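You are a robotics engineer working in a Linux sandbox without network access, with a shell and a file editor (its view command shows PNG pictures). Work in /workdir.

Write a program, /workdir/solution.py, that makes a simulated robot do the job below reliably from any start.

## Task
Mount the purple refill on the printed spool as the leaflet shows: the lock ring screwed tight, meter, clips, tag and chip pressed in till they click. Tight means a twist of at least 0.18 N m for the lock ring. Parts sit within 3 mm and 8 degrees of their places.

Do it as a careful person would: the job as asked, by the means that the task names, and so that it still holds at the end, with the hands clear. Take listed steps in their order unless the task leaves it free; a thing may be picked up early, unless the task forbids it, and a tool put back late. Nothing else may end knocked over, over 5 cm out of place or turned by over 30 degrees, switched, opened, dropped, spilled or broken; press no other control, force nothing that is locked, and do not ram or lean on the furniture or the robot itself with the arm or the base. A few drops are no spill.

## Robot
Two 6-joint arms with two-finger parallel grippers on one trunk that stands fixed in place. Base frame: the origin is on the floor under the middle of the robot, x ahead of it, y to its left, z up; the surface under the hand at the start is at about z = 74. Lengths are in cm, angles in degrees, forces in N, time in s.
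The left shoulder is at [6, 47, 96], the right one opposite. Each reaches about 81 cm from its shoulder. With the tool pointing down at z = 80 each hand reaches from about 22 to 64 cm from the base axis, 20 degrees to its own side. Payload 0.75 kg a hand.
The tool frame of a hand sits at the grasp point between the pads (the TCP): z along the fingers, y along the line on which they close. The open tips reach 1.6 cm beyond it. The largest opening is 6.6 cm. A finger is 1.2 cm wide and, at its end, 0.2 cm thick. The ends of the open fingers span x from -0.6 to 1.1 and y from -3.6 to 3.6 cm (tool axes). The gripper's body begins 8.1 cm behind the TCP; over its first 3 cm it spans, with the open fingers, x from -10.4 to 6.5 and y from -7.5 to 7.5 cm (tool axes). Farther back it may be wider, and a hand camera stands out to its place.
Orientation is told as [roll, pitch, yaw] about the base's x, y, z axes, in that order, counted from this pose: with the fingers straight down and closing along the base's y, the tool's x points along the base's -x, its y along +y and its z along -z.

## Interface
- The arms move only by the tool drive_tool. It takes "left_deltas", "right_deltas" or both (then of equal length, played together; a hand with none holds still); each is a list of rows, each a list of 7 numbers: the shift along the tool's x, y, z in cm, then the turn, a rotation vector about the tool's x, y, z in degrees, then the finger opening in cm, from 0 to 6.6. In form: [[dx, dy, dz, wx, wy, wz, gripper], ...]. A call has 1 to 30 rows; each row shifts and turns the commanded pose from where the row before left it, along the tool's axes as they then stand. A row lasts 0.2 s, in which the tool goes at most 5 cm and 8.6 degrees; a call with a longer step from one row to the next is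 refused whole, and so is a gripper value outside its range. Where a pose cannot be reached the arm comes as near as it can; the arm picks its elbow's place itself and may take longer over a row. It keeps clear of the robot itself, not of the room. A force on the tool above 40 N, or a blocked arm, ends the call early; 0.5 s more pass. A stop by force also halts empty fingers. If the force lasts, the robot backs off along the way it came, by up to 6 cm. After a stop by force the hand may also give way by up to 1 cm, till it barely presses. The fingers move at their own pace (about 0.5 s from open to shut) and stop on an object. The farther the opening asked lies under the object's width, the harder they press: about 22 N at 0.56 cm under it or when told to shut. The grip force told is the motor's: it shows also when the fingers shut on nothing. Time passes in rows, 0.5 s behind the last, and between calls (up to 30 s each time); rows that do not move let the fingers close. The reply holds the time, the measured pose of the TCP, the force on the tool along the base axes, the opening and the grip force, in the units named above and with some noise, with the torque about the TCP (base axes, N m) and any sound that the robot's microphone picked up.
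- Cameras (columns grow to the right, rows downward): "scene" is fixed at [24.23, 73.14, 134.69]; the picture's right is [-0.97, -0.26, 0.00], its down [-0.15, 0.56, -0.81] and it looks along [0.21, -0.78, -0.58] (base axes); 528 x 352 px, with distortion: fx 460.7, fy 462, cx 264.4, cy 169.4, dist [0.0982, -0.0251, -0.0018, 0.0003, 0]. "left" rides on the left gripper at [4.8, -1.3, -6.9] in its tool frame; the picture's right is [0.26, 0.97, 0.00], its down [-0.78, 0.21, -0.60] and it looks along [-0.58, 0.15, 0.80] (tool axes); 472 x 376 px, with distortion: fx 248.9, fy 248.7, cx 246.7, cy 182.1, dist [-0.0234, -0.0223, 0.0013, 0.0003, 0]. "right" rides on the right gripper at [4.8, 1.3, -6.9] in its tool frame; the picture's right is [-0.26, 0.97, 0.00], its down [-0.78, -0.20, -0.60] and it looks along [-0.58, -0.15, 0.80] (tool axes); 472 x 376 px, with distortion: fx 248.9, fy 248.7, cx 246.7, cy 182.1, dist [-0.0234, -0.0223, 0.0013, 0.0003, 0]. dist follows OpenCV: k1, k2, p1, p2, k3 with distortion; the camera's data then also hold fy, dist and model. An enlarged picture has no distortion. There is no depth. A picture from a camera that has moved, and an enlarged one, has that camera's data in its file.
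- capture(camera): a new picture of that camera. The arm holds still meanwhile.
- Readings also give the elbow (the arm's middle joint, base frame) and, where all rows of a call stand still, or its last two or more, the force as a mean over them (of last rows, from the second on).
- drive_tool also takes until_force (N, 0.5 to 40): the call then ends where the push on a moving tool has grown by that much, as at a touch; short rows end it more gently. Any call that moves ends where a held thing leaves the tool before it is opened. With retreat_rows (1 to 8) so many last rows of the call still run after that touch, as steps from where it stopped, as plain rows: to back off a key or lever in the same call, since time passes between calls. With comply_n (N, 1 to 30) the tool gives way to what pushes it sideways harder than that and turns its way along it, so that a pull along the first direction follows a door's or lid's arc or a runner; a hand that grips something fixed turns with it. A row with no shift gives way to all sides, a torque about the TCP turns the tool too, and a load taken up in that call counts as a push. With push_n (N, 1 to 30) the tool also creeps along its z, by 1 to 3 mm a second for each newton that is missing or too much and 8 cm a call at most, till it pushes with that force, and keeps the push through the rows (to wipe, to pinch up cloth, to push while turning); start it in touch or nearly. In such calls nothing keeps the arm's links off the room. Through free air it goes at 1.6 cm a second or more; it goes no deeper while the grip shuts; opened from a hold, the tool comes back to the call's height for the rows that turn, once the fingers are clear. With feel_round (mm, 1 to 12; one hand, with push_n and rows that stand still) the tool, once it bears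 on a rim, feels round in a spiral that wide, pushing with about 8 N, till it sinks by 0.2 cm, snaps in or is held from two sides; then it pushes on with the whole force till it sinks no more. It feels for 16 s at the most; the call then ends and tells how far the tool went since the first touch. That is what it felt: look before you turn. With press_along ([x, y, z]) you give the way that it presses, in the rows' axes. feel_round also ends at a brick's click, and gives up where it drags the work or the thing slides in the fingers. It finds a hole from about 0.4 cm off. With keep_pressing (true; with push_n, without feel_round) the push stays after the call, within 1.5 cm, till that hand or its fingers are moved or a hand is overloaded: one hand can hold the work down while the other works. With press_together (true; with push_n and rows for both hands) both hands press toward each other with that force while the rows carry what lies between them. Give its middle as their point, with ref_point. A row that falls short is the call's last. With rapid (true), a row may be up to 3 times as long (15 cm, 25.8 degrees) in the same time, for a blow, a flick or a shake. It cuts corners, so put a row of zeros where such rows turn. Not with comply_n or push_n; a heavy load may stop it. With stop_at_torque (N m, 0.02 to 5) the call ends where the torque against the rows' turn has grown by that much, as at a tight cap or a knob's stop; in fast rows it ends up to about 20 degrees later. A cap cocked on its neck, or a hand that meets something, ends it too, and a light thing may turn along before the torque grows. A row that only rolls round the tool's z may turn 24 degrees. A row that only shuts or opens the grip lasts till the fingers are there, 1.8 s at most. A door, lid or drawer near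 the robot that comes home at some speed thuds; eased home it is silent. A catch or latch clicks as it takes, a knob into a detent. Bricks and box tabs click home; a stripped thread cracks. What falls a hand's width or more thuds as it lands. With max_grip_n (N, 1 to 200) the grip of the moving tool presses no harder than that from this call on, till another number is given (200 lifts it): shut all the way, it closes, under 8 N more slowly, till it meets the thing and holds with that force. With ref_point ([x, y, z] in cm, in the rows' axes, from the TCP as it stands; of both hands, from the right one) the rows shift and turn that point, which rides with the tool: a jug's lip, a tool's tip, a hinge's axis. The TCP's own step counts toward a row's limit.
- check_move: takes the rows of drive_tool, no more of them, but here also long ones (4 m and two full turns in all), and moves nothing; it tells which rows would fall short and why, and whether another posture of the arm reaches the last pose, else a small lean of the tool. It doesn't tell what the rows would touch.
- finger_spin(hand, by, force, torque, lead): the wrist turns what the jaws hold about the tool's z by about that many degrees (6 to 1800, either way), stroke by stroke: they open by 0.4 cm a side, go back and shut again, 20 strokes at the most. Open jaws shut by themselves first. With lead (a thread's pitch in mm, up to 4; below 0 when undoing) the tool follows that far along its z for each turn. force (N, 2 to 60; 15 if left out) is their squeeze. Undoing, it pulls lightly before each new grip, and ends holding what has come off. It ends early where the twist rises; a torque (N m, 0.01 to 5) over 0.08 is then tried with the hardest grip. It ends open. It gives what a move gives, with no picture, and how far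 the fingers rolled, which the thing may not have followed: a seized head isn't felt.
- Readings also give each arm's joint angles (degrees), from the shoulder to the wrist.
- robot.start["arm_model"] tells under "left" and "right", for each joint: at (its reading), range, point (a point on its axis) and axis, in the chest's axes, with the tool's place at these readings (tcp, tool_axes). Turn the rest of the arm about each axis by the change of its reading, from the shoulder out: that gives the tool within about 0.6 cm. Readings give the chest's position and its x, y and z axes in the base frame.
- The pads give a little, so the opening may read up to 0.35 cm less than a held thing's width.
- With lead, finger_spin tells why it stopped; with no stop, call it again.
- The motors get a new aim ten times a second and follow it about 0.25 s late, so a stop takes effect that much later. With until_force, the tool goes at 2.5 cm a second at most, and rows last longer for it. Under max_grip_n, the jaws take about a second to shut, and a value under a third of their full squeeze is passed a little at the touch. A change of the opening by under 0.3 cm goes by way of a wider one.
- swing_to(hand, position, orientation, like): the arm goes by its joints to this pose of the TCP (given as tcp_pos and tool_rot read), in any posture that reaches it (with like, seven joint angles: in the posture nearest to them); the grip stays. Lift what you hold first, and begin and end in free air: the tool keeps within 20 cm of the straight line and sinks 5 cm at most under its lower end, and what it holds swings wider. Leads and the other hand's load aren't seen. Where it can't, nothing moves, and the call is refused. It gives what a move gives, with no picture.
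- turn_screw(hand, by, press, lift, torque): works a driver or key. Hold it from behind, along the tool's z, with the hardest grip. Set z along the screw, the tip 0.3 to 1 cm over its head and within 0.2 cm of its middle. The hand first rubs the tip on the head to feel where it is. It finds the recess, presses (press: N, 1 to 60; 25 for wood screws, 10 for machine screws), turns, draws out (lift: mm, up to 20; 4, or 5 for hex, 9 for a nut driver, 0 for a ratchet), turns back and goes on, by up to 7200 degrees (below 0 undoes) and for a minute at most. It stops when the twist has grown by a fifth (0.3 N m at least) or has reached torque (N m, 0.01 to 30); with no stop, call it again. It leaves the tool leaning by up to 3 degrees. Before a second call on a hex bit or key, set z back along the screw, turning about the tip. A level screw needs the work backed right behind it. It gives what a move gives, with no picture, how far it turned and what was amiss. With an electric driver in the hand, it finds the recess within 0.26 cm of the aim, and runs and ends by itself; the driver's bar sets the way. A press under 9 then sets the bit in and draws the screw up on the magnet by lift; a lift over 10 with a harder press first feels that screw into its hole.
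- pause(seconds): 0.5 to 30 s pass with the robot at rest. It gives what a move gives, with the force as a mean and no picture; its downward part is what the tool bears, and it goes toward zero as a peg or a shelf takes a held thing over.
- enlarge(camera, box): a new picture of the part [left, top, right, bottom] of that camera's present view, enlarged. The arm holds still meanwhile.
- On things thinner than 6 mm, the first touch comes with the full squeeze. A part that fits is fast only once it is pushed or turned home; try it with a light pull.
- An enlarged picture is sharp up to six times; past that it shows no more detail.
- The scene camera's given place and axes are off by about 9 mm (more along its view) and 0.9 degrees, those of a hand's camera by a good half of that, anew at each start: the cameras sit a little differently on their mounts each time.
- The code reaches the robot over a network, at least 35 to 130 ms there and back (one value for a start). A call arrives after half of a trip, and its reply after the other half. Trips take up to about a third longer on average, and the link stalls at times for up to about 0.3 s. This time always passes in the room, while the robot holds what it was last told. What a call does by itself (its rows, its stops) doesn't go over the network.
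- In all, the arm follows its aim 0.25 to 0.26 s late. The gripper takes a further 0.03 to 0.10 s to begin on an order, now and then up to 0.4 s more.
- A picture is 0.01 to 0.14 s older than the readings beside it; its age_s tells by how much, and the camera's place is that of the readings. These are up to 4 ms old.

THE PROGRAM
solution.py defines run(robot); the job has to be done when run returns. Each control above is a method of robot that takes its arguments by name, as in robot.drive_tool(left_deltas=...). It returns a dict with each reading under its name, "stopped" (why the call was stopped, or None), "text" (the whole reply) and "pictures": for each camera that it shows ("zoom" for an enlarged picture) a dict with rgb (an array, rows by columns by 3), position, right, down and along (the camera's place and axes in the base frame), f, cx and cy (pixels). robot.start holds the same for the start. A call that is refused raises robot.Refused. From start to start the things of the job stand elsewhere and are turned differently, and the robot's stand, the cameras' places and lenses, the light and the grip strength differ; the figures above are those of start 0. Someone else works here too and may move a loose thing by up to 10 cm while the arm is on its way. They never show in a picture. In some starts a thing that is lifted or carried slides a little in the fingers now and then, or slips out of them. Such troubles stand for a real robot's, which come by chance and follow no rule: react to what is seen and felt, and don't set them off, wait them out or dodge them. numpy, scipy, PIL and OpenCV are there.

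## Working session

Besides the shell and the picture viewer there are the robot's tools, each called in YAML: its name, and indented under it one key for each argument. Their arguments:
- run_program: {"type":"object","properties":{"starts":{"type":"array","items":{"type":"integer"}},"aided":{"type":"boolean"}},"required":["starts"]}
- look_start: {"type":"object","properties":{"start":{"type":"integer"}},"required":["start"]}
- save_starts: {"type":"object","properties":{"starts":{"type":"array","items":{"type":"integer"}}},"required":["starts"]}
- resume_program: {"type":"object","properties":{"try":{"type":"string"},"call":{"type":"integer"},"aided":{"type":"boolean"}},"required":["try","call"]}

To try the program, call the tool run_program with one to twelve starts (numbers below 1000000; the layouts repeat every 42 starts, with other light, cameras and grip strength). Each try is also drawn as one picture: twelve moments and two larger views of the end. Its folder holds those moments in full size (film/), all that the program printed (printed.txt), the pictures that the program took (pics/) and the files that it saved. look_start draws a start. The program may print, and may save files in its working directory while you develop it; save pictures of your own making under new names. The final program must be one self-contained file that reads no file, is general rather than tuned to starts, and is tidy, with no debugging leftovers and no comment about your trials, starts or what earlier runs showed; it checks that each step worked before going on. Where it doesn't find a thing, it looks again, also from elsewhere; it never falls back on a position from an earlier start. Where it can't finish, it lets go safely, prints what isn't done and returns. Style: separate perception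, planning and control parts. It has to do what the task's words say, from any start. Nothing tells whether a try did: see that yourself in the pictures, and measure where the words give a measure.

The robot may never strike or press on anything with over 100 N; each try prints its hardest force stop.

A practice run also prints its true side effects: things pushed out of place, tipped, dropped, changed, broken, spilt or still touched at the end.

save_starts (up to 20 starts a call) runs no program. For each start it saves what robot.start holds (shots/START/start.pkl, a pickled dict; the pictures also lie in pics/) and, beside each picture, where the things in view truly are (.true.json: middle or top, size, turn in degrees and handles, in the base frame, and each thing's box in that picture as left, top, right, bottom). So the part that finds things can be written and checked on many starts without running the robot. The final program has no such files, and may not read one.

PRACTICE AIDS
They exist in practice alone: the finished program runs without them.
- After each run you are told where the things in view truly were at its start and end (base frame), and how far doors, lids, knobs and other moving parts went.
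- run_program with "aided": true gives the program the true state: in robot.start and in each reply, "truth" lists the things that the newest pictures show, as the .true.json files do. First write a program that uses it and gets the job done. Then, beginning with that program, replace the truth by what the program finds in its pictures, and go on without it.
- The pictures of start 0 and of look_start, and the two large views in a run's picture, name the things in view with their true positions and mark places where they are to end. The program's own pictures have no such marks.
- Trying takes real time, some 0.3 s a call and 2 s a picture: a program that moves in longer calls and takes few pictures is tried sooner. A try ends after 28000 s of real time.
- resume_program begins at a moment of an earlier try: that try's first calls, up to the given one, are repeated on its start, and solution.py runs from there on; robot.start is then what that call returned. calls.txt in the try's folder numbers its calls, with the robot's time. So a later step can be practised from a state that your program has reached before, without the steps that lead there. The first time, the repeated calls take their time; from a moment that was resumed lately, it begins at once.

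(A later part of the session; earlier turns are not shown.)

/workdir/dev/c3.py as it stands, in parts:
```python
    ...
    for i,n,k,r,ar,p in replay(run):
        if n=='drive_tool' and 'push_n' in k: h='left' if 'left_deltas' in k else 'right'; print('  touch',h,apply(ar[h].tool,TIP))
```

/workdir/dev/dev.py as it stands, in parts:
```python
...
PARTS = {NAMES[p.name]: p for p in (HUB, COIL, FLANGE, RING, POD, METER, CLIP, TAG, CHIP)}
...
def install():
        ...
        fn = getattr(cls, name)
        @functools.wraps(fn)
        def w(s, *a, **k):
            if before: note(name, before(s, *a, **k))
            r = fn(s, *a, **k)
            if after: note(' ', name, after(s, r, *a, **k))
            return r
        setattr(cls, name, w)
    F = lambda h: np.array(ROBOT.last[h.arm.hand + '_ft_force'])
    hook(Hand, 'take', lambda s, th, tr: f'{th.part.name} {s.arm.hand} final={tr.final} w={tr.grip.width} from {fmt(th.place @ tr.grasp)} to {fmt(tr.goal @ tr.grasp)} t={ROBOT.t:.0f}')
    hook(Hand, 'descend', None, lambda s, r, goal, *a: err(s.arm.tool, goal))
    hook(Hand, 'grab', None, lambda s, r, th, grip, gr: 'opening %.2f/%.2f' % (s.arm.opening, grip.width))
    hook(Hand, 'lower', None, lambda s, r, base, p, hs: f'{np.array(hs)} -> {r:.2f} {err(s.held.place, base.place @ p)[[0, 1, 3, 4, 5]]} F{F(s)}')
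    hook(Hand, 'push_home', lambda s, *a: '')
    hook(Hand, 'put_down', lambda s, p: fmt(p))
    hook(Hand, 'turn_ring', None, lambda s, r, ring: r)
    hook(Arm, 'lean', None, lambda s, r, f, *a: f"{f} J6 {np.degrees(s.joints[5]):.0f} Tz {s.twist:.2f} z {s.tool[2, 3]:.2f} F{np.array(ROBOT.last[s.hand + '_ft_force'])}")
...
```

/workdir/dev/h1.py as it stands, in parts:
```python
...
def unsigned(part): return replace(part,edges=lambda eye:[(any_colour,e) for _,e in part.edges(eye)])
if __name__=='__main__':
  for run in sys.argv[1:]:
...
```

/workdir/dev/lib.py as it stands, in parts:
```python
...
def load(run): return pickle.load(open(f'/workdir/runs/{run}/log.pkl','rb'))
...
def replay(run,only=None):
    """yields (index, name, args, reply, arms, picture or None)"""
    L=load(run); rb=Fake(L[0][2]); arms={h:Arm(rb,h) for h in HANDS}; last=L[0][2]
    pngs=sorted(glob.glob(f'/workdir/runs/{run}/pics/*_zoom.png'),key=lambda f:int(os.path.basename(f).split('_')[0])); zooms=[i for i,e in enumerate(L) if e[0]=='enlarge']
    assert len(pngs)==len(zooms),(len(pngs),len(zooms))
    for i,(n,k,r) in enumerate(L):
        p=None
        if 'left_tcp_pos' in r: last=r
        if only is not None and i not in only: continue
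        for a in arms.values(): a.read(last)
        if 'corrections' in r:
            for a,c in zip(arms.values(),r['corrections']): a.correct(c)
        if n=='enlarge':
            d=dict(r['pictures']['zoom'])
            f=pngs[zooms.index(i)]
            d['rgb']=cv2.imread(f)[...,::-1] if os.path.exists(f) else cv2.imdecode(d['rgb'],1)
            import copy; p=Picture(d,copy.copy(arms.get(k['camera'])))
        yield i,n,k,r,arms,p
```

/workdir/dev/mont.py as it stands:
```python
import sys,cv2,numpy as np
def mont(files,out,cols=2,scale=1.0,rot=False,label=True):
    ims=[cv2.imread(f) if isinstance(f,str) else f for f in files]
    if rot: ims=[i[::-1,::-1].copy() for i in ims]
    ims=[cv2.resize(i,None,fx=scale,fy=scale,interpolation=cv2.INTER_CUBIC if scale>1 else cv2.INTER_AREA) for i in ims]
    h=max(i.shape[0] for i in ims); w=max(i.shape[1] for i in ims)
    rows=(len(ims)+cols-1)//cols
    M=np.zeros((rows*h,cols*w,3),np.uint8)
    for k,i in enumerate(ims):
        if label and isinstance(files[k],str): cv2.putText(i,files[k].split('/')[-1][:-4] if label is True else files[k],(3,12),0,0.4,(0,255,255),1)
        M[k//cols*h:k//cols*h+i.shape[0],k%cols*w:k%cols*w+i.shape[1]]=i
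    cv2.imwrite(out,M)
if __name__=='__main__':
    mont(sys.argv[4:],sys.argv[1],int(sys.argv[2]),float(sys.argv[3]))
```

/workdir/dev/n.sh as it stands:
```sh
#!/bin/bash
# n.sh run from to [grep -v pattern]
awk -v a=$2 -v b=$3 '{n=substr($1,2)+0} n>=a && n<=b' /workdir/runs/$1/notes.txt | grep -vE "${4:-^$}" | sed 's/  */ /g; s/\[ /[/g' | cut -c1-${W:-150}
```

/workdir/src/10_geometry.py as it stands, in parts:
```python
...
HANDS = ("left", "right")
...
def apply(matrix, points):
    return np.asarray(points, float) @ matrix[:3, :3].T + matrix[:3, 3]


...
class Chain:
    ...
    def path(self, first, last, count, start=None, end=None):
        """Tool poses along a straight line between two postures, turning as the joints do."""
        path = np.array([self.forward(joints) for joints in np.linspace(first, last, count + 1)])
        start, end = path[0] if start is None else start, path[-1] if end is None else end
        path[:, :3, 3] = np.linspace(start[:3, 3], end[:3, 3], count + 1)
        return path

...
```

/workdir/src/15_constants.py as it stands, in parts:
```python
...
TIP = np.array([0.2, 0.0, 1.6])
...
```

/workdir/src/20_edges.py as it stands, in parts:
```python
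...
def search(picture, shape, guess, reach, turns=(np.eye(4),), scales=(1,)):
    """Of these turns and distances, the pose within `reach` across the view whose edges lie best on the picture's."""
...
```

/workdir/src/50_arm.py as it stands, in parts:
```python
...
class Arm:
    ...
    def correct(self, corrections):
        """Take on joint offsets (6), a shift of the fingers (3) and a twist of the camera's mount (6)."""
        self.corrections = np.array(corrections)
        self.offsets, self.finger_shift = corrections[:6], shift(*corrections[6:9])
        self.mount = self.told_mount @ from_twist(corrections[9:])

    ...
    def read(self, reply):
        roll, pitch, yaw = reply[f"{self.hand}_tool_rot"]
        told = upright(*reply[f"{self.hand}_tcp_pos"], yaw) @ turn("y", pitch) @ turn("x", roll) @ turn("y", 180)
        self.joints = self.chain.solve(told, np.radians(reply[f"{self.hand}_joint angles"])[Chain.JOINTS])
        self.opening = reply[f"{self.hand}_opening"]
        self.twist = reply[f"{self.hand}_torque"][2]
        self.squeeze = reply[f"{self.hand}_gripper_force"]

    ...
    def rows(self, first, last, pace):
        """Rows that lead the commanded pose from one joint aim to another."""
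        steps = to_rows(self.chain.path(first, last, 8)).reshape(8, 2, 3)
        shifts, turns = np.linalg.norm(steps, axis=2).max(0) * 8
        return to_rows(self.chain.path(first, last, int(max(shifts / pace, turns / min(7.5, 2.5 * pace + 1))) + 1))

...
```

View /tmp/m.jpg

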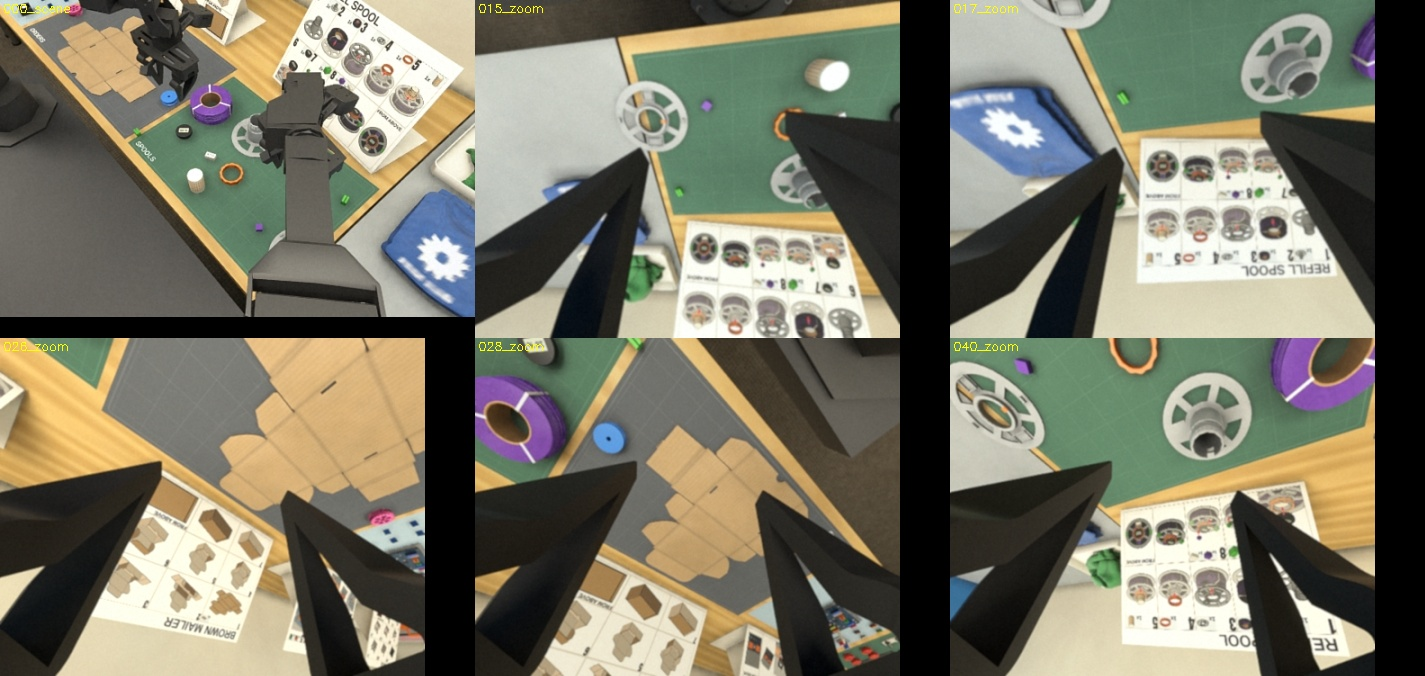

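```bash
cd /workdir && cat > /tmp/a.py <<'E'
import sys; sys.path.insert(0,'/workdir/dev')
from lib import *
import glob
for run in sorted(glob.glob('/workdir/runs/025_*')):
    run=os.path.basename(run); L=load(run); last={}
    out=[]
    for i,(n,k,r) in enumerate(L):
        for t in r.get('truth',[]) or []:
            nm=t['name']
            if nm in PARTS and nm!='filament clip':
                c=np.array(t['centre'])
                if nm in last and 1.5<np.linalg.norm(c[:2]-last[nm][1][:2])<11 and abs(c[2]-last[nm][1][2])<0.1 and t['foot_top_z'][0]<74.1:
                    out.append((nm,last[nm][0],i,last[nm][1][:2].round(1).tolist(),c[:2].round(1).tolist()))
                last[nm]=(i,c)
    print(run,out)
L=load('025_start12')
print([ (t['name'],t['centre'],t['foot_top_z'],t['tilt']) for t in L[0][2]['truth'] if 'flange' in t['name']])
print([ (t['name'],t['centre'],t['foot_top_z'],t['tilt']) for t in L[14][2]['truth'] if 'flange' in t['name']])
E
python /tmp/a.py; ls shots
```

```text
025_start0 []
025_start10 [('lock ring', 325, 326, [26.9, 2.3], [27.3, 4.5]), ('lock ring', 326, 327, [27.3, 4.5], [28.3, 9.8])]
025_start11 []
025_start12 []
025_start13 [('lock ring', 173, 174, [31.4, 8.8], [37.9, 5.2])]
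025_start2 []
025_start3 []
025_start4 []
025_start5 []
025_start6 []
025_start7 [('spool hub', 601, 602, [42.1, -11.9], [41.0, -13.2])]
025_start8 []
[('spool flange', [35.7, -25.1, 74.6], [74.0, 75.2], 0)]
[('spool flange', [35.7, -25.1, 74.6], [74.0, 75.2], 0)]
0
1
10
11
12
13
14
15
16
17
18
19
2
3
4
5
6
7
8
9
```

```bash
cd /workdir && echo "== 4"; dev/n.sh 025_start4 490 566 'identify' | cut -c1-160 | tail -48
```

```text
== 4
#490 check_hold meter s0.86 c0.90 (35.91 23.62 82.50 y44.6 l0.5) [0.01 -0. 0. -0.1 -0.32 0.18] T[-0.20 -0.28 -0.10 y1 tilt1] open 4.23
#491 follow flange s0.80 c0.46 (35.91 23.60 78.48 y-135.6 l0.1) [-0.01 -0.03 0.03 -0.04 -0. 0.06] T[-0.19 -0.30 -0.12 y0 tilt0]
#493 descend [0.05 0.04 -0.06 0.11 0.13 0.12]
#495 lower [0.85 0.28 0. ] -> 0.75 [0.34 -0.28 -0.49 -0.8 -0. ] F[-1.5 -0.5 12.2]
#496 lean 6 J6 -46 Tz -0.01 z 83.61 F[0.7 1.2 18.9]
#497 lean 11 J6 -46 Tz -0.04 z 83.47 F[2.1 2.3 23.2]
#498 lean 16 J6 -46 Tz -0.01 z 83.44 F[4. 2.6 29.4]
#499 !! drive_tool ['heard: snap']
#499 lean 22 J6 -47 Tz -0.10 z 82.69 F[5.2 1.4 26.5]
#505 locate flange s0.81 c0.64 (35.95 23.61 78.49 y-139.2 l0.0) T[-0.05 -0.39 -0.11 y-0 tilt0]
#506 check_seat meter s0.85 c1.00 (35.96 23.58 80.19 y44.2 l0.4) [0. -0.03 0.05 0.04 0.38 3.4 ] T[-0.04 -0.42 -0.11 y0 tilt0]
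#506 PRINT Done: the meter.
#506 STEP the clip t=554
#508 take clip left final=True w=2.0 from (40.69 3.09 76.08 y-19.0 l10.0) to (31.18 19.50 81.08 y40.8 l10.0) t=554
#512 locate clip s0.92 c1.00 (40.68 2.92 73.89 y-18.7 l0.1) T[-0.02 -0.38 -0.11 y0 tilt0]
#514 locate clip s0.89 c1.00 (40.65 2.93 73.84 y-19.2 l0.2) T[-0.05 -0.37 -0.16 y-0 tilt0]
#519 descend [-0.23 0.01 -0.21 -0.12 1.2 -0.16]
#520 grab opening 1.93/2.00
#521 check_hold clip s0.85 c0.83 (40.63 2.90 73.87 y-18.7 l0.7) [-0.01 0.01 0.03 0.48 -0.57 0.48] T[-0.08 -0.40 -0.13 y0 tilt0] open 1.93
#523 check_hold clip s0.85 c0.83 (40.51 3.00 75.41 y-18.5 l1.0) [-0.01 0.01 0. 0.38 -0.05 0.34] T[-0.10 -0.41 -0.19 y1 tilt0] open 1.93
#529 locate flange s0.81 c0.12 (35.99 23.70 78.55 y-153.2 l0.1) T[-0.01 -0.30 -0.05 y-14 tilt0]
#532 check_hold clip s0.85 c0.83 (30.40 20.76 81.11 y26.7 l2.4) [-0.01 -0.01 0. 0.01 -0.11 0.25] T[-0.03 -0.35 -0.09 y2 tilt2] open 1.93
#533 follow flange s0.62 c0.12 (35.99 23.67 78.55 y-153.2 l0.1) [0.01 -0.02 -0. 0.01 0. 0. ] T[-0.01 -0.33 -0.05 y-14 tilt0]
#535 descend [0.02 0.02 0.26 -0.35 -0.33 -0.16]
#536 check_hold clip s0.85 c0.83 (30.40 20.84 80.93 y26.7 l0.5) [-0. -0. 0. -0.05 0.03 0.09] T[0.00 -0.35 -0.07 y2 tilt2] open 1.93
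#537 follow flange s0.64 c0.12 (36.00 23.68 78.55 y-153.2 l0.1) [0.01 0.01 0. 0. -0. 0. ] T[0.00 -0.32 -0.05 y-14 tilt0]
#542 descend [0.11 -0.05 -0.07 0.03 -0.03 0.17]
#545 lower [0.53 0.18 0. ] -> 0.03 [0.04 0.1 0.25 0.01 0.27] F[-0.3 0.3 2.6]
#546 lean 6 J6 90 Tz 0.02 z 80.86 F[0.5 1.3 15.6]
#547 lean 11 J6 90 Tz -0.03 z 80.85 F[1. 0.1 17.1]
#548 lean 16 J6 90 Tz -0.02 z 80.84 F[3.3 -0.4 23.4]
#549 lean 22 J6 90 Tz -0.04 z 80.82 F[2.8 1.1 25.9]
#551 check_hold clip s0.82 c0.83 (30.35 20.98 78.89 y27.2 l0.9) [0.02 0.02 -0. 0.64 -0.43 -0.02] T[0.04 -0.33 -0.11 y1 tilt1] open 1.93
#553 push_home 
#558 descend [-0.06 0.04 0.32 -0.1 -0.24 0.14]
#560 lean 8 J6 88 Tz -0.01 z 81.82 F[-0.8 2.6 9.2]
#561 lean 14 J6 88 Tz 0.00 z 81.80 F[0.6 0.4 16. ]
#562 lean 20 J6 88 Tz -0.02 z 81.75 F[0.6 1.9 19.5]
#563 lean 27 J6 88 Tz -0.02 z 81.75 F[1.2 0.6 26.7]
#565 PRINT Trouble with the clip: the clip does not go on.
#565 survey 
```

```bash
cd /workdir && echo "== 6"; dev/n.sh 025_start6 228 266 'identify' ; echo "== 11";  dev/n.sh 025_start11 560 624 'identify'
```

```text
== 6
#228 check_seat flange s0.79 c0.89 (43.03 17.10 78.64 y-90.0 l0.7) [0.02 -0.02 0.01 -0.32 -0.09 -0.03] T[-0.47 0.40 0.14 y1 tilt1]
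#228 PRINT Done: the flange.
#228 STEP the lock ring t=233
#230 take lock ring left final=True w=5.9 from (29.98 12.83 75.97 y-53.2 l0.0) to (43.17 17.04 82.58 y-29.9 l0.4) t=233
#233 locate lock ring s0.80 c1.00 (29.91 12.87 74.19 y7.0 l0.1) T[-0.49 0.27 0.19 y1 tilt0]
#236 locate lock ring s0.81 c1.00 (29.92 12.84 74.11 y6.9 l0.1) T[-0.48 0.24 0.11 y1 tilt0]
#239 descend [-0.02 -0.06 -0.04 0.32 0.06 0.13]
#240 grab opening 5.80/5.90
#241 check_hold lock ring s0.80 c0.99 (29.91 12.71 74.17 y6.9 l0.3) [0.04 -0.09 0.06 -0. 0.19 0.04] T[-0.48 0.21 0.17 y1 tilt0] open 5.80
#243 check_hold lock ring s0.83 c0.99 (29.99 12.78 75.81 y7.0 l0.2) [0.02 -0. -0.02 -0.3 -0.28 -0. ] T[-0.41 0.28 0.11 y1 tilt0] open 5.80
#247 locate flange s0.83 c0.46 (43.00 17.10 78.65 y-89.9 l0.3) T[-0.50 0.40 0.15 y1 tilt1]
#249 check_hold lock ring s0.81 c0.99 (42.77 17.13 82.32 y28.2 l1.6) [-0. -0. -0. -0.01 0.27 -0.06] T[-0.55 0.44 0.22 y0 tilt2] open 5.80
#250 follow flange s0.85 c0.44 (42.99 17.15 78.67 y-89.9 l0.3) [-0.01 0.05 0.02 -0.03 -0.01 0.03] T[-0.51 0.45 0.17 y1 tilt1]
#251 follow hub s0.48 c0.19 (43.01 17.16 74.08 y-90.0 l0.0) [0.05 -0.01 0.01 0. 0. -0.13] T[-0.59 0.46 0.08 y1 tilt0]
#252 descend [-0.06 0.02 0.46 -0.88 -1.03 -0.79]
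#253 check_hold lock ring s0.77 c0.99 (42.99 17.15 82.84 y29.2 l1.5) [0. -0. 0.01 -0.12 -0.09 -0.06] T[-0.52 0.46 0.24 y0 tilt2] open 5.80
#254 follow flange s0.84 c0.45 (42.99 17.13 78.65 y-90.0 l0.4) [0. -0.02 -0.02 -0.08 -0.03 -0.12] T[-0.51 0.43 0.15 y1 tilt1]
#255 follow hub s0.53 c0.17 (43.01 17.11 74.07 y-90.2 l0.1) [-0.01 -0.02 0.01 0.01 -0.01 -0.13] T[-0.59 0.42 0.07 y1 tilt0]
#257 descend [0.04 -0.04 0.16 0.16 0.25 0.3 ]
#259 lower [0.85 0.7 ] -> 1.10 [0.35 -0.3 -0.56 -0.95 -0.07] F[2.5 -2.5 9.7]
#264 locate flange s0.92 c0.66 (43.01 17.09 78.68 y-90.1 l0.4) T[-0.50 0.40 0.18 y1 tilt0]
#265 check_seat lock ring s0.20 c1.00 (43.18 16.88 80.59 y30.0 l2.0) [0.16 -0.2 -0.21 1.37 1.58 0.29] T[-0.71 0.47 1.19 y2 tilt17]
#265 PRINT Trouble with the lock ring: the lock ring is not on its seat.
#265 survey 
== 11
#560 !! drive_tool ['heard: snap']
#565 locate flange s0.85 c0.56 (45.07 21.04 78.57 y-97.6 l0.1) T[0.17 0.24 -0.03 y0 tilt0]
#566 check_seat tag s1.00 c1.00 (40.54 21.66 79.00 y82.5 l0.3) [-0. 0.02 0.01 -0.23 -0.38 0.06] T[0.23 0.16 -0.10 y0 tilt0]
#566 PRINT Done: the tag.
#566 STEP the chip t=617
#568 take chip left final=True w=1.4 from (34.85 -3.13 76.22 y-59.4 l10.0) to (49.59 20.43 81.28 y-7.6 l9.9) t=617
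#572 locate chip s0.90 c1.00 (34.87 -3.47 73.97 y30.7 l0.2) T[0.27 0.23 -0.03 y1 tilt0]
#574 locate chip s0.82 c1.00 (34.85 -3.47 73.94 y30.6 l0.1) T[0.25 0.23 -0.06 y1 tilt0]
#580 descend [-0.05 0.11 -0.55 -0.05 -0.16 -0.08]
#581 grab opening 1.28/1.40
#582 check_hold chip s0.96 c0.68 (34.87 -3.56 74.00 y30.2 l0.7) [0.04 -0.08 0.06 0.6 0.02 -0.48] T[0.17 0.23 -0.00 y1 tilt0] open 1.28
#584 check_hold chip s1.00 c0.68 (35.05 -3.84 75.88 y30.1 l0.4) [0.01 -0.02 -0.02 -0.06 0. -0.15] T[0.24 0.15 -0.02 y1 tilt1] open 1.28
#589 locate flange s0.87 c0.26 (45.11 20.95 78.62 y-97.6 l0.2) T[0.21 0.14 0.02 y0 tilt0]
#593 check_hold chip s1.00 c0.68 (49.76 20.22 81.61 y82.7 l0.3) [0. -0. -0. -0.04 -0.03 0.05] T[0.25 0.13 0.01 y1 tilt1] open 1.28
#594 follow flange s0.91 c0.26 (45.11 20.93 78.62 y-97.6 l0.2) [0. -0.02 0. -0. 0.03 0.07] T[0.21 0.13 0.02 y0 tilt0]
#595 descend [0. 0.05 0.32 0.07 -0.27 0.04]
#596 check_hold chip s1.00 c0.69 (49.70 20.38 80.94 y82.6 l0.3) [0.02 0. -0.01 -0.08 -0.18 0.12] T[0.30 0.18 -0.06 y1 tilt0] open 1.28
#597 follow flange s0.88 c0.24 (45.13 20.93 78.61 y-97.6 l0.2) [0.02 0. -0.01 0.01 0.03 -0.02] T[0.23 0.13 0.01 y0 tilt0]
#600 descend [-0.05 0.02 0.09 0.03 0.03 -0.04]
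#603 lower [0.4 0.13 0. ] -> 0.23 [0.21 -0.14 -0.33 -0.42 -0.13] F[0.3 0.1 3.9]
#604 lean 6 J6 29 Tz -0.04 z 80.95 F[-0.2 -0.8 11.1]
#605 lean 11 J6 29 Tz 0.04 z 80.94 F[2.6 -1.4 16. ]
#606 lean 16 J6 29 Tz -0.01 z 80.91 F[2.3 -1.6 19.9]
#607 lean 22 J6 30 Tz -0.03 z 80.90 F[4.7 -2.5 25.7]
#609 check_hold chip s0.76 c0.69 (49.90 20.17 79.18 y82.7 l0.3) [-0. -0. 0. 0.03 -0.01 0.09] T[0.29 0.18 -0.12 y1 tilt1] open 1.28
#611 push_home 
#616 descend [0.07 -0.01 0.38 -0.35 0.03 0.21]
#618 lean 8 J6 28 Tz -0.01 z 81.86 F[1.2 -0.8 3.3]
#619 lean 14 J6 28 Tz -0.04 z 81.56 F[-1.2 0.8 7.7]
#620 lean 20 J6 28 Tz -0.03 z 81.34 F[-1.1 0.3 14.9]
#621 lean 27 J6 29 Tz -0.01 z 81.25 F[0.6 0.1 19.7]
#623 PRINT Trouble with the chip: the chip does not go on.
#623 survey 
```

```bash
cd /workdir && cat > dev/j1.py <<'E'
import sys; sys.path.insert(0,'/workdir/dev')
from lib import *
def show(run,a,b):
    prev=None
    for i,n,k,r,arms,p in replay(run,only=set(range(a-1,b+1))):
        if n!='drive_tool': continue
        h='left' if 'left_deltas' in k else 'right'; arm=arms[h]
        L=[e for e in load(run)[:i] if 'corrections' in e[2]][-1][2]['corrections']; arm.correct(L[HANDS.index(h)])
        T=arm.tool; tip=apply(T,TIP); rows=np.array(k[h+'_deltas'])
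        cmd=T[:3,:3]@rows[:,:3].sum(0); rad=(tip-arm.chain.shoulder)[:2]; R=np.linalg.norm(rad); rad/=R; tan=np.array([-rad[1],rad[0]])
        f=np.array(r[h+'_ft_force']); rt=lambda v:np.array([v[:2]@rad,v[:2]@tan,v[2]])
        if prev is not None: print(i,len(rows),'R%.0f'%R,'cmd',rt(cmd),'moved',rt(tip-prev[0]),'dq',np.degrees(arm.joints-prev[1]),'F',rt(f).round(0))
        prev=(tip,arm.joints.copy())
if __name__=='__main__': show(sys.argv[1],int(sys.argv[2]),int(sys.argv[3]))
E
python dev/j1.py 025_start6 245 260; echo; python dev/j1.py 025_start11 591 607; echo; python dev/j1.py 025_start4 486 499
```

```text
245 6 R48 cmd [ 3.65 13.58 -1.26] moved [ 7.39 11.72  0.33] dq [-16.3    9.11 -16.42   0.01   7.6    6.16] F [-4. -1. -0.]
246 2 R48 cmd [-0.04 -0.04 -0.46] moved [-0.06 -0.1  -0.43] dq [ 0.    1.38 -1.53  0.25  1.86  3.05] F [-4. -0.  0.]
248 2 R47 cmd [-0.13 -0.22  0.68] moved [-0.17 -0.13 -0.4 ] dq [ 0.34 -0.7   2.12 -0.43 -2.6  -1.5 ] F [ 6. -0. -1.]
252 2 R48 cmd [ 0.26  0.32 -0.31] moved [0.16 0.16 0.51] dq [-0.3  -0.02 -1.08  0.24  1.39  0.56] F [-4. -0. -0.]
256 3 R48 cmd [ 0.03 -0.13 -0.81] moved [ 0.03 -0.01 -0.82] dq [ 0.01  1.86 -1.56 -0.03  1.33  0.91] F [-4.  0. -0.]
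257 1 R48 cmd [-0.01 -0.02 -0.35] moved [ 0.05 -0.02 -0.2 ] dq [ 0.02  0.34 -0.18  0.01 -0.06  0.01] F [-2. -0.  1.]
258 4 R48 cmd [-0.08 -0.02 -1.05] moved [ 0.4   0.01 -0.62] dq [ 0.06  0.54  0.34 -0.18 -1.98 -0.12] F [-0. -0.  7.]
259 3 R48 cmd [-0.44 -0.02 -0.59] moved [ 0.01 -0.02 -0.19] dq [ 0.04  0.    0.4  -0.05 -0.7  -0.02] F [ 4. -0. 10.]
260 1 R48 cmd [0. 0. 0.] moved [-0.01 -0.03  0.02] dq [-0.06 -0.05  0.05  0.24 -0.03 -0.29] F [-1.  0. -1.]

591 2 R51 cmd [ 0.13 -0.03  0.71] moved [ 0.18 -0.08  0.78] dq [-0.06 -0.31 -1.16  0.49  1.6   0.  ] F [ 1.  0. -2.]
592 2 R51 cmd [-0.5   0.08 -3.38] moved [ 0.1   0.06 -1.49] dq [ 0.48  1.09  1.42 -1.83 -3.22  0.86] F [1. 0. 1.]
595 3 R51 cmd [-0.1   0.11 -0.65] moved [-0.14  0.09 -0.66] dq [ 0.01  0.55  0.43 -0.39 -0.71  0.02] F [ 1. -0.  1.]
598 3 R51 cmd [ 0.22  0.02 -0.53] moved [-0.29 -0.04 -0.91] dq [-0.03  0.99  0.04  0.28 -0.03 -0.33] F [-3. -0.  1.]
599 1 R51 cmd [ 0.22 -0.    0.04] moved [ 0.24 -0.02 -0.03] dq [-0.02  0.14 -0.14  0.09 -0.5  -0.09] F [-2. -1.  1.]
600 1 R51 cmd [0.05 0.01 0.01] moved [0.01 0.01 0.  ] dq [ 0.01 -0.03  0.07 -0.07 -0.13  0.06] F [-2. -0.  1.]
601 2 R51 cmd [ 0.06  0.03 -0.59] moved [ 0.07  0.02 -0.43] dq [-0.03  0.55 -0.07 -0.03 -0.49  0.02] F [-3. -0.  1.]
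602 2 R51 cmd [-0.01  0.01 -0.43] moved [ 0.15 -0.03 -0.28] dq [-0.02  0.38 -0.06  0.08 -0.6  -0.06] F [-2. -0.  1.]
603 2 R51 cmd [-0.15  0.03 -0.28] moved [ 0.09  0.01 -0.05] dq [ 0.    0.02  0.12 -0.09 -0.45  0.06] F [0. 0. 4.]
604 4 R51 cmd [-0.54 -0.04 -0.83] moved [ 0.03  0.01 -0.04] dq [-0.03  0.02  0.07  0.03 -0.22  0.05] F [ 0. -1. 11.]
605 3 R51 cmd [-0.45 -0.03 -0.69] moved [-0.01  0.01 -0.01] dq [-0.05  0.03 -0.05  0.13  0.07  0.17] F [ 3.  0. 16.]
606 3 R51 cmd [-0.44 -0.03 -0.69] moved [-0.   -0.01 -0.03] dq [-0.12  0.01  0.05  0.39 -0.11 -0.18] F [ 3. -0. 20.]
607 4 R51 cmd [-0.52 -0.01 -0.83] moved [-0.    0.01 -0.01] dq [ 0.    0.01  0.01 -0.05 -0.    0.23] F [ 5.  0. 26.]

488 1 R38 cmd [-0.07  0.04  0.02] moved [-0.04  0.01 -0.01] dq [-0.02 -0.02  0.05  0.04  0.01 -0.12] F [-2.  0. -0.]
489 1 R38 cmd [-0.04  0.04  0.02] moved [-0.07  0.03  0.08] dq [-0.    0.09 -0.27  0.03  0.61  0.  ] F [-3.  0. -1.]
492 3 R38 cmd [-0.   -0.05 -0.72] moved [-0.07  0.1  -0.53] dq [-0.14  0.83 -0.08 -0.   -0.16 -0.08] F [-3. -0. -0.]
493 2 R38 cmd [ 0.07 -0.14 -0.49] moved [ 0.1  -0.05 -0.55] dq [ 0.03  0.72  0.04 -0.06 -0.79  0.21] F [-3.  1.  1.]
494 2 R38 cmd [-0.02 -0.09 -0.44] moved [ 0.27 -0.06 -0.39] dq [-0.01  0.49 -0.03 -0.09 -1.02  0.38] F [0. 0. 1.]
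495 3 R38 cmd [-0.27 -0.03 -0.62] moved [ 0.14 -0.02 -0.14] dq [ 0.17  0.11  0.17 -0.47 -0.65  0.46] F [-1. -1. 12.]
496 3 R38 cmd [-0.4  -0.51 -0.6 ] moved [-0.   -0.01 -0.02] dq [-0.2  -0.05  0.01  0.42 -0.13  0.19] F [-0.  1. 19.]
497 3 R38 cmd [-0.32 -0.41 -0.49] moved [-0.05 -0.02 -0.15] dq [-0.55 -0.01  0.08  1.16 -0.39  0.07] F [ 0.  3. 23.]
498 3 R38 cmd [-0.3  -0.33 -0.47] moved [-0.03 -0.02 -0.04] dq [-0.32  0.01 -0.07  0.71  0.   -0.06] F [ 2.  5. 29.]
499 3 R38 cmd [-0.36 -0.41 -0.54] moved [-0.49 -0.45 -0.76] dq [-0.02  0.74  0.39  1.57 -0.31 -0.59] F [ 3.  4. 26.]
```

```bash
cd /workdir && cat > dev/s1.py <<'E'
import re,glob,sys
for run in sorted(glob.glob('/workdir/runs/'+sys.argv[1]+'_start*')):
    L=open(run+'/notes.txt').read().split('\n'); part=None
    for i,l in enumerate(L):
        m=re.search(r' take (\w+( ring)?)',l)
        if m: part=m.group(1)
        if re.search(r'#\d+ +lower',l) and part in sys.argv[2].split(','):
            s=re.sub(' +',' ',l.split('->')[1]); nxt=[]
            snapped='snap' in L[i-1] or 'snap' in L[i-2]
            for x in L[i+1:i+8]:
                if 'snap' in x: nxt.append('SNAP')
                elif ' lean ' in x: nxt.append(x.split()[2])
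                else: break
            print(run.split('start')[1],part,l.split()[0],s,'early' if snapped else '',' '.join(nxt))
E
python dev/s1.py 025 'meter,clip,tag,chip,lock ring,pod' | sort -k2,2 -s
```

```text
0 chip #781  0.11 [ 0.07 -0.1 -0.19 -0.16 -0.08] F[0.3 0.2 2.5]  SNAP 6
10 chip #784  0.05 [-0.03 0.02 -0.15 0.06 -0.22] F[-2.8 2.4 3.3]  SNAP 6
11 chip #603  0.23 [ 0.21 -0.14 -0.33 -0.42 -0.13] F[0.3 0.1 3.9]  6 11 16 22
13 chip #609  0.15 [ 0.09 -0.01 -0.01 0.02 0.11] F[-2.7 2. 2.6]  SNAP 6
3 chip #658  -0.02 [-0.03 0.02 0.09 0.2 0.38] F[-0.5 0.9 2.9] early 
5 chip #718  0.07 [ 0.1 0.02 -0.01 0.15 0.57] F[ 0.1 -0.1 1.8]  SNAP 6
7 chip #1300  0.04 [-0.05 0. 0.02 0.05 -0.07] F[-3. -3.3 3.3] early 
0 clip #594  0.04 [ 0. 0.08 0.1 -0.25 0.04] F[-1.7 1.1 7.4] early 
0 clip #661  0.18 [ 0.11 -0.14 -0.23 -0.08 0.11] F[-0.5 -0.2 2.2]  SNAP 6
10 clip #615  0.17 [ 0.16 -0.02 -0.18 -0.4 -0.11] F[2.7 0.1 3.2]  SNAP 6
10 clip #659  0.10 [ 0.03 0. -0.12 0.01 -0. ] F[ 0.5 -0.3 2.5]  SNAP 6
11 clip #465  0.10 [ 0. 0.04 0.12 0.14 -0.11] F[-3.7 3.2 3.9]  SNAP 6
11 clip #509  0.09 [ 0.02 -0.03 0.09 -0.12 -0.1 ] F[ 0.6 -0.4 3.4]  SNAP 6
13 clip #480  0.03 [-0.05 0.01 0.09 0.22 0.13] F[-4.4 1.9 3.5] early 
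13 clip #521  0.08 [-0.03 -0.01 0. -0.01 -0.11] F[-1.7 1.7 1.6]  SNAP 6
3 clip #530  0.06 [-0.08 0.03 0.01 0.14 0.04] F[-3.5 1.6 6.1] early 
3 clip #572  -0.01 [0.02 0.07 0.05 0.04 0.19] F[0.4 0.5 2. ] early 
4 clip #545  0.03 [0.04 0.1 0.25 0.01 0.27] F[-0.3 0.3 2.6]  6 11 16 22
5 clip #534  0.03 [-0.01 -0.02 -0.04 -0.09 -0.07] F[-0.8 0.7 6.3] early 
5 clip #624  0.11 [-0.01 0.04 -0.03 0.04 0.07] F[-0.8 1.6 3.8]  SNAP 6
7 clip #1173  0.12 [ 0.04 0.04 0.14 -0.08 -0.18] F[ 0.3 -0.1 3.5]  SNAP 6
7 clip #1215  0.16 [ 0.01 0.14 0.11 -0.07 0.15] F[-2.2 -1.9 4.4]  SNAP 6
0 lock ring #287  0.77 [ 0.05 -0.08 -0.25 -0.18 -0.39] F[ 1.8 -1.2 5.1]  
10 lock ring #387  1.39 [ 0.04 0.07 -0.05 -0.23 -0.29] F[-2.1 1.9 0.3]  
11 lock ring #232  0.87 [ 0.03 0. 0.03 -0.07 0.18] F[-2.8 2.4 10.2]  
13 lock ring #227  1.67 [ 0.33 -0.07 -0.52 -1.02 -0.09] F[ 0.7 -0.6 0. ]  
13 lock ring #242  0.74 [ 0.03 0.04 -0.07 -0.1 0.28] F[0. 0.6 4.1]  
3 lock ring #296  0.83 [ 0.11 -0.03 -0.3 -0.38 0.07] F[-1.2 2. 10.3]  
4 lock ring #299  0.79 [-0.05 -0.03 -0.11 0.05 -0.18] F[-0.9 0.7 5.1]  
5 lock ring #277  0.68 [0.01 0.04 0.22 0.24 0.34] F[ 1.3 -0.3 1. ]  
6 lock ring #259  1.10 [ 0.35 -0.3 -0.56 -0.95 -0.07] F[ 2.5 -2.5 9.7]  
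7 lock ring #817  0.89 [-0.02 0.06 0.16 -0.03 0.29] F[-0.5 -0.3 7.6]  
0 meter #556  0.02 [-0.11 0.08 0.1 0.2 0.04] F[-0.4 1.1 4.6] early 
10 meter #571  -0.03 [ 0.02 -0.02 -0.02 -0.22 0.05] F[-0.4 -0.1 12.8] early 
11 meter #423  0.05 [ 0.06 0. 0.05 -0.08 -0.23] F[-0.3 -0.6 4.6]  SNAP 6
13 meter #438  0.09 [ 0.05 -0.1 -0.15 -0.17 0.19] F[-0.2 1.5 2.4]  SNAP 6
3 meter #488  0.12 [ 0.02 -0.02 0.04 0.01 -0. ] F[-0.3 0.1 3.6]  SNAP 6
4 meter #495  0.75 [ 0.34 -0.28 -0.49 -0.8 -0. ] F[-1.5 -0.5 12.2]  6 11 16 SNAP 22
5 meter #487  0.13 [ 0.01 0.04 0.05 -0.19 -0.01] F[-0.7 -0.1 3. ]  SNAP 6
7 meter #1131  0.06 [ 0.01 -0.14 -0.01 0.15 0.2 ] F[-3.2 -1.3 1.7]  SNAP 6
0 pod #508  6.21 [-0.05 -0.11 -0.14 0.15 -0.02] F[0.6 0.1 1.5]  
0 pod #514  2.38 [-0.09 -0.01 -0.11 0.24 -0.11] F[-0.7 -0.4 1.2]  
10 pod #526  6.54 [-0.01 0.09 -0.06 -0.29 -0.21] F[ 0.8 -1.5 -0.4]  
10 pod #528  1.81 [-0.7 -0.38 0.46 0.31 -0.12] F[-4. 5. 1.8]  
11 pod #381  6.03 [ 0.05 -0.02 0.03 -0.21 -0.03] F[ 1. -1. 0.9]  
11 pod #386  2.32 [ 0.04 -0.03 -0. -0.03 -0.16] F[0.1 0.2 1. ]  
13 pod #395  5.82 [-0.05 -0.08 -0.07 0.05 -0.48] F[ 0.8 -0.6 0.2]  
13 pod #400  2.40 [ 0.03 0.04 -0.06 -0.01 0.08] F[ 0.2 -0.8 1. ]  
3 pod #443  6.15 [ 0.09 -0.16 0.04 -0.19 -0.1 ] F[0.6 1. 1.7]  
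3 pod #449  2.15 [-0.19 0.19 0.23 0.27 -0.15] F[-2.4 1.3 0.7]  
4 pod #449  6.12 [-0.02 0.04 0.14 0.18 -0.09] F[0.7 0.1 1.3]  
4 pod #455  2.33 [-0.01 0.09 0.07 0.18 0.12] F[ 0.2 -1.4 1.5]  
5 pod #435  6.23 [-0.02 -0.11 -0.16 -0.01 -0.12] F[-0.4 0.5 0.8]  
5 pod #441  2.42 [-0.08 -0.07 -0.28 -0. 0.2 ] F[ 0.2 -1.2 1. ]  
7 pod #1057  6.06 [-0.1 -0.12 -0.29 0.42 -0.19] F[ 0.6 -1.6 1.5]  
7 pod #1062  2.35 [-0.01 0.08 0.05 0.05 0.18] F[ 1.1 -0.2 1. ]  
0 tag #704  0.11 [ 0.21 -0.07 0.09 -0.41 0.17] F[-1.4 0.6 4.1]  SNAP 6
10 tag #738  -0.05 [-0.05 -0.01 0.03 -0. -0.01] F[-3.8 4.4 2.6]  SNAP 6
11 tag #555  0.23 [ 0.31 -0.2 -0.5 -0.63 0.22] F[-0.6 0.7 3.6]  6 11 16 22 SNAP
13 tag #564  0.05 [ 0.06 0.05 -0.24 -0.28 0.12] F[-0.4 0.5 3.5]  SNAP 6
3 tag #616  -0.03 [-0.01 0.03 0.12 0.23 -0.08] F[-4.4 2.7 3.2] early 
5 tag #671  0.10 [-0. -0.04 0.18 0.07 -0.21] F[-1. 0.9 3.1]  SNAP 6
7 tag #1255  0.06 [ 0.04 0. -0.01 -0.28 0.13] F[ 0.8 -0.8 3.9]  SNAP 6
```

```bash
cd /workdir && O=runs/025_start11/o; python dev/mont.py /tmp/m.jpg 3 0.9 $O/0596* $O/0597* $O/0609* $O/054[89]* $O/0550* $O/0566* 2>&1 | tail -3; dev/n.sh 025_start11 540 556
```

```text
         ~~~~~~~~~~^^^^^^^^^^^^^^^^^^^^^^^^^^^^^^^^^^^^^^^^^^^^^^^^^^^^^^^^^^^^^^^^^^^^^^^^^^^^^^^^^^^^^^^
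cv2.error: OpenCV(4.12.0) /io/opencv/modules/imgproc/src/resize.cpp:4208: error: (-215:Assertion failed) !ssize.empty() in function 'resize'

#540 locate flange s0.92 c0.26 (44.94 21.05 78.60 y-97.7 l0.2) T[0.24 0.25 -0.00 y0 tilt0]
#543 check_hold tag s0.95 c0.56 (40.59 21.62 81.42 y82.7 l0.5) [0. -0. -0. -0. 0.02 0.01] T[0.29 0.12 0.02 y1 tilt0] open 2.48
#544 follow flange s0.92 c0.26 (44.95 21.04 78.61 y-97.7 l0.2) [0.01 -0.01 0.01 0.01 0.02 0.07] T[0.25 0.24 0.01 y0 tilt0]
#545 descend [-0.01 0. 0.16 -0.11 0. -0.17]
#546 check_hold tag s0.97 c0.56 (40.42 21.65 80.80 y82.2 l0.2) [-0. -0. -0. 0.02 0.02 0.01] T[0.22 0.15 -0.00 y0 tilt0] open 2.48
#547 follow flange s0.96 c0.22 (44.97 21.08 78.61 y-97.6 l0.2) [0.02 0.03 0. -0.02 0.01 0.06] T[0.27 0.28 0.01 y0 tilt0]
#552 descend [-0.14 0.1 -0.37 0.32 0.17 -0.26]
#555 lower [0.4 0.13 0. ] -> 0.23 [0.31 -0.2 -0.5 -0.63 0.22] F[-0.6 0.7 3.6]
#556 lean 6 J6 29 Tz 0.03 z 81.45 F[-0.4 -0.8 10. ]
```

View /tmp/m.jpg

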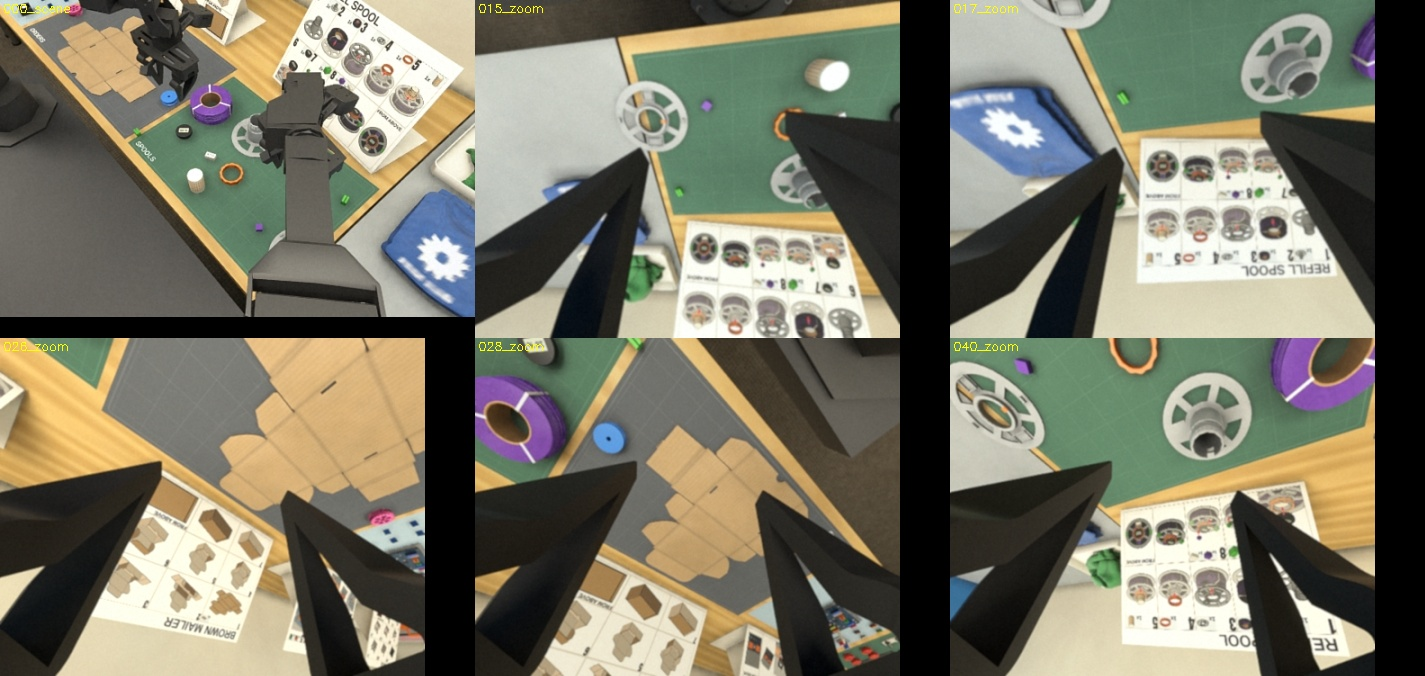

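```bash
cd /workdir && O=runs/025_start11/o; python dev/mont.py /tmp/m.jpg 3 0.9 $O/0596* $O/0597* $O/0609* $O/0546* $O/0547* $O/0566* 2>&1 | tail -3; python dev/j1.py 025_start11 545 560
```

```text
548 2 R43 cmd [ 0.01  0.12 -0.57] moved [ 0.   -0.03 -0.48] dq [ 0.12  0.45  0.34 -0.21 -0.92  0.53] F [0. 0. 2.]
549 1 R43 cmd [ 0.01  0.09 -0.37] moved [-0.07  0.01 -0.43] dq [-0.01  0.45  0.21 -0.04 -0.53  0.11] F [ 0. -0.  1.]
550 1 R43 cmd [0.05 0.04 0.  ] moved [-0.02  0.04 -0.08] dq [-0.07  0.11 -0.01  0.06 -0.01 -0.11] F [-0. -0.  0.]
551 1 R43 cmd [ 0.06  0.02 -0.  ] moved [-0.06  0.03 -0.14] dq [ 0.03  0.18  0.02 -0.16 -0.01 -0.28] F [-2. -0.  1.]
552 1 R43 cmd [ 0.1 -0.  -0. ] moved [-0.04 -0.   -0.09] dq [-0.02  0.09  0.05  0.06 -0.05 -0.06] F [-2.  1.  1.]
553 1 R43 cmd [ 0.17  0.01 -0.13] moved [ 0.04  0.01 -0.16] dq [ 0.01  0.32 -0.19 -0.04  0.    0.23] F [-3.  0.  2.]
554 1 R43 cmd [ 0.13  0.01 -0.24] moved [ 0.51  0.   -0.1 ] dq [-0.09  0.11  0.05  0.21 -1.51  0.06] F [-1.  0.  1.]
555 2 R43 cmd [-0.34 -0.01 -0.28] moved [-0.01  0.01 -0.04] dq [-0.03  0.08 -0.05  0.06  0.06 -0.07] F [-1.  0.  4.]
556 3 R43 cmd [-0.38  0.04 -0.58] moved [-0.06  0.01 -0.  ] dq [-0.04 -0.04  0.06  0.06  0.06 -0.37] F [ 0. -1. 10.]
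557 2 R43 cmd [-0.31  0.04 -0.48] moved [-0.03  0.03 -0.02] dq [ 0.07 -0.02  0.08 -0.28 -0.05  0.14] F [-2. -1. 17.]
558 2 R43 cmd [-0.31  0.02 -0.48] moved [-0.02  0.   -0.02] dq [ 0.01  0.07 -0.08 -0.05  0.15 -0.05] F [-0. -1. 20.]
559 3 R43 cmd [-0.36  0.04 -0.57] moved [-0.09 -0.   -0.09] dq [-0.02  0.02  0.18  0.06 -0.11 -0.26] F [ 0. -0. 25.]
560 9 R43 cmd [ 1.37 -0.14  2.09] moved [-0.11 -0.09 -0.22] dq [ 0.04  0.36 -0.11  0.19  0.24  0.02] F [-0.  0.  4.]
```

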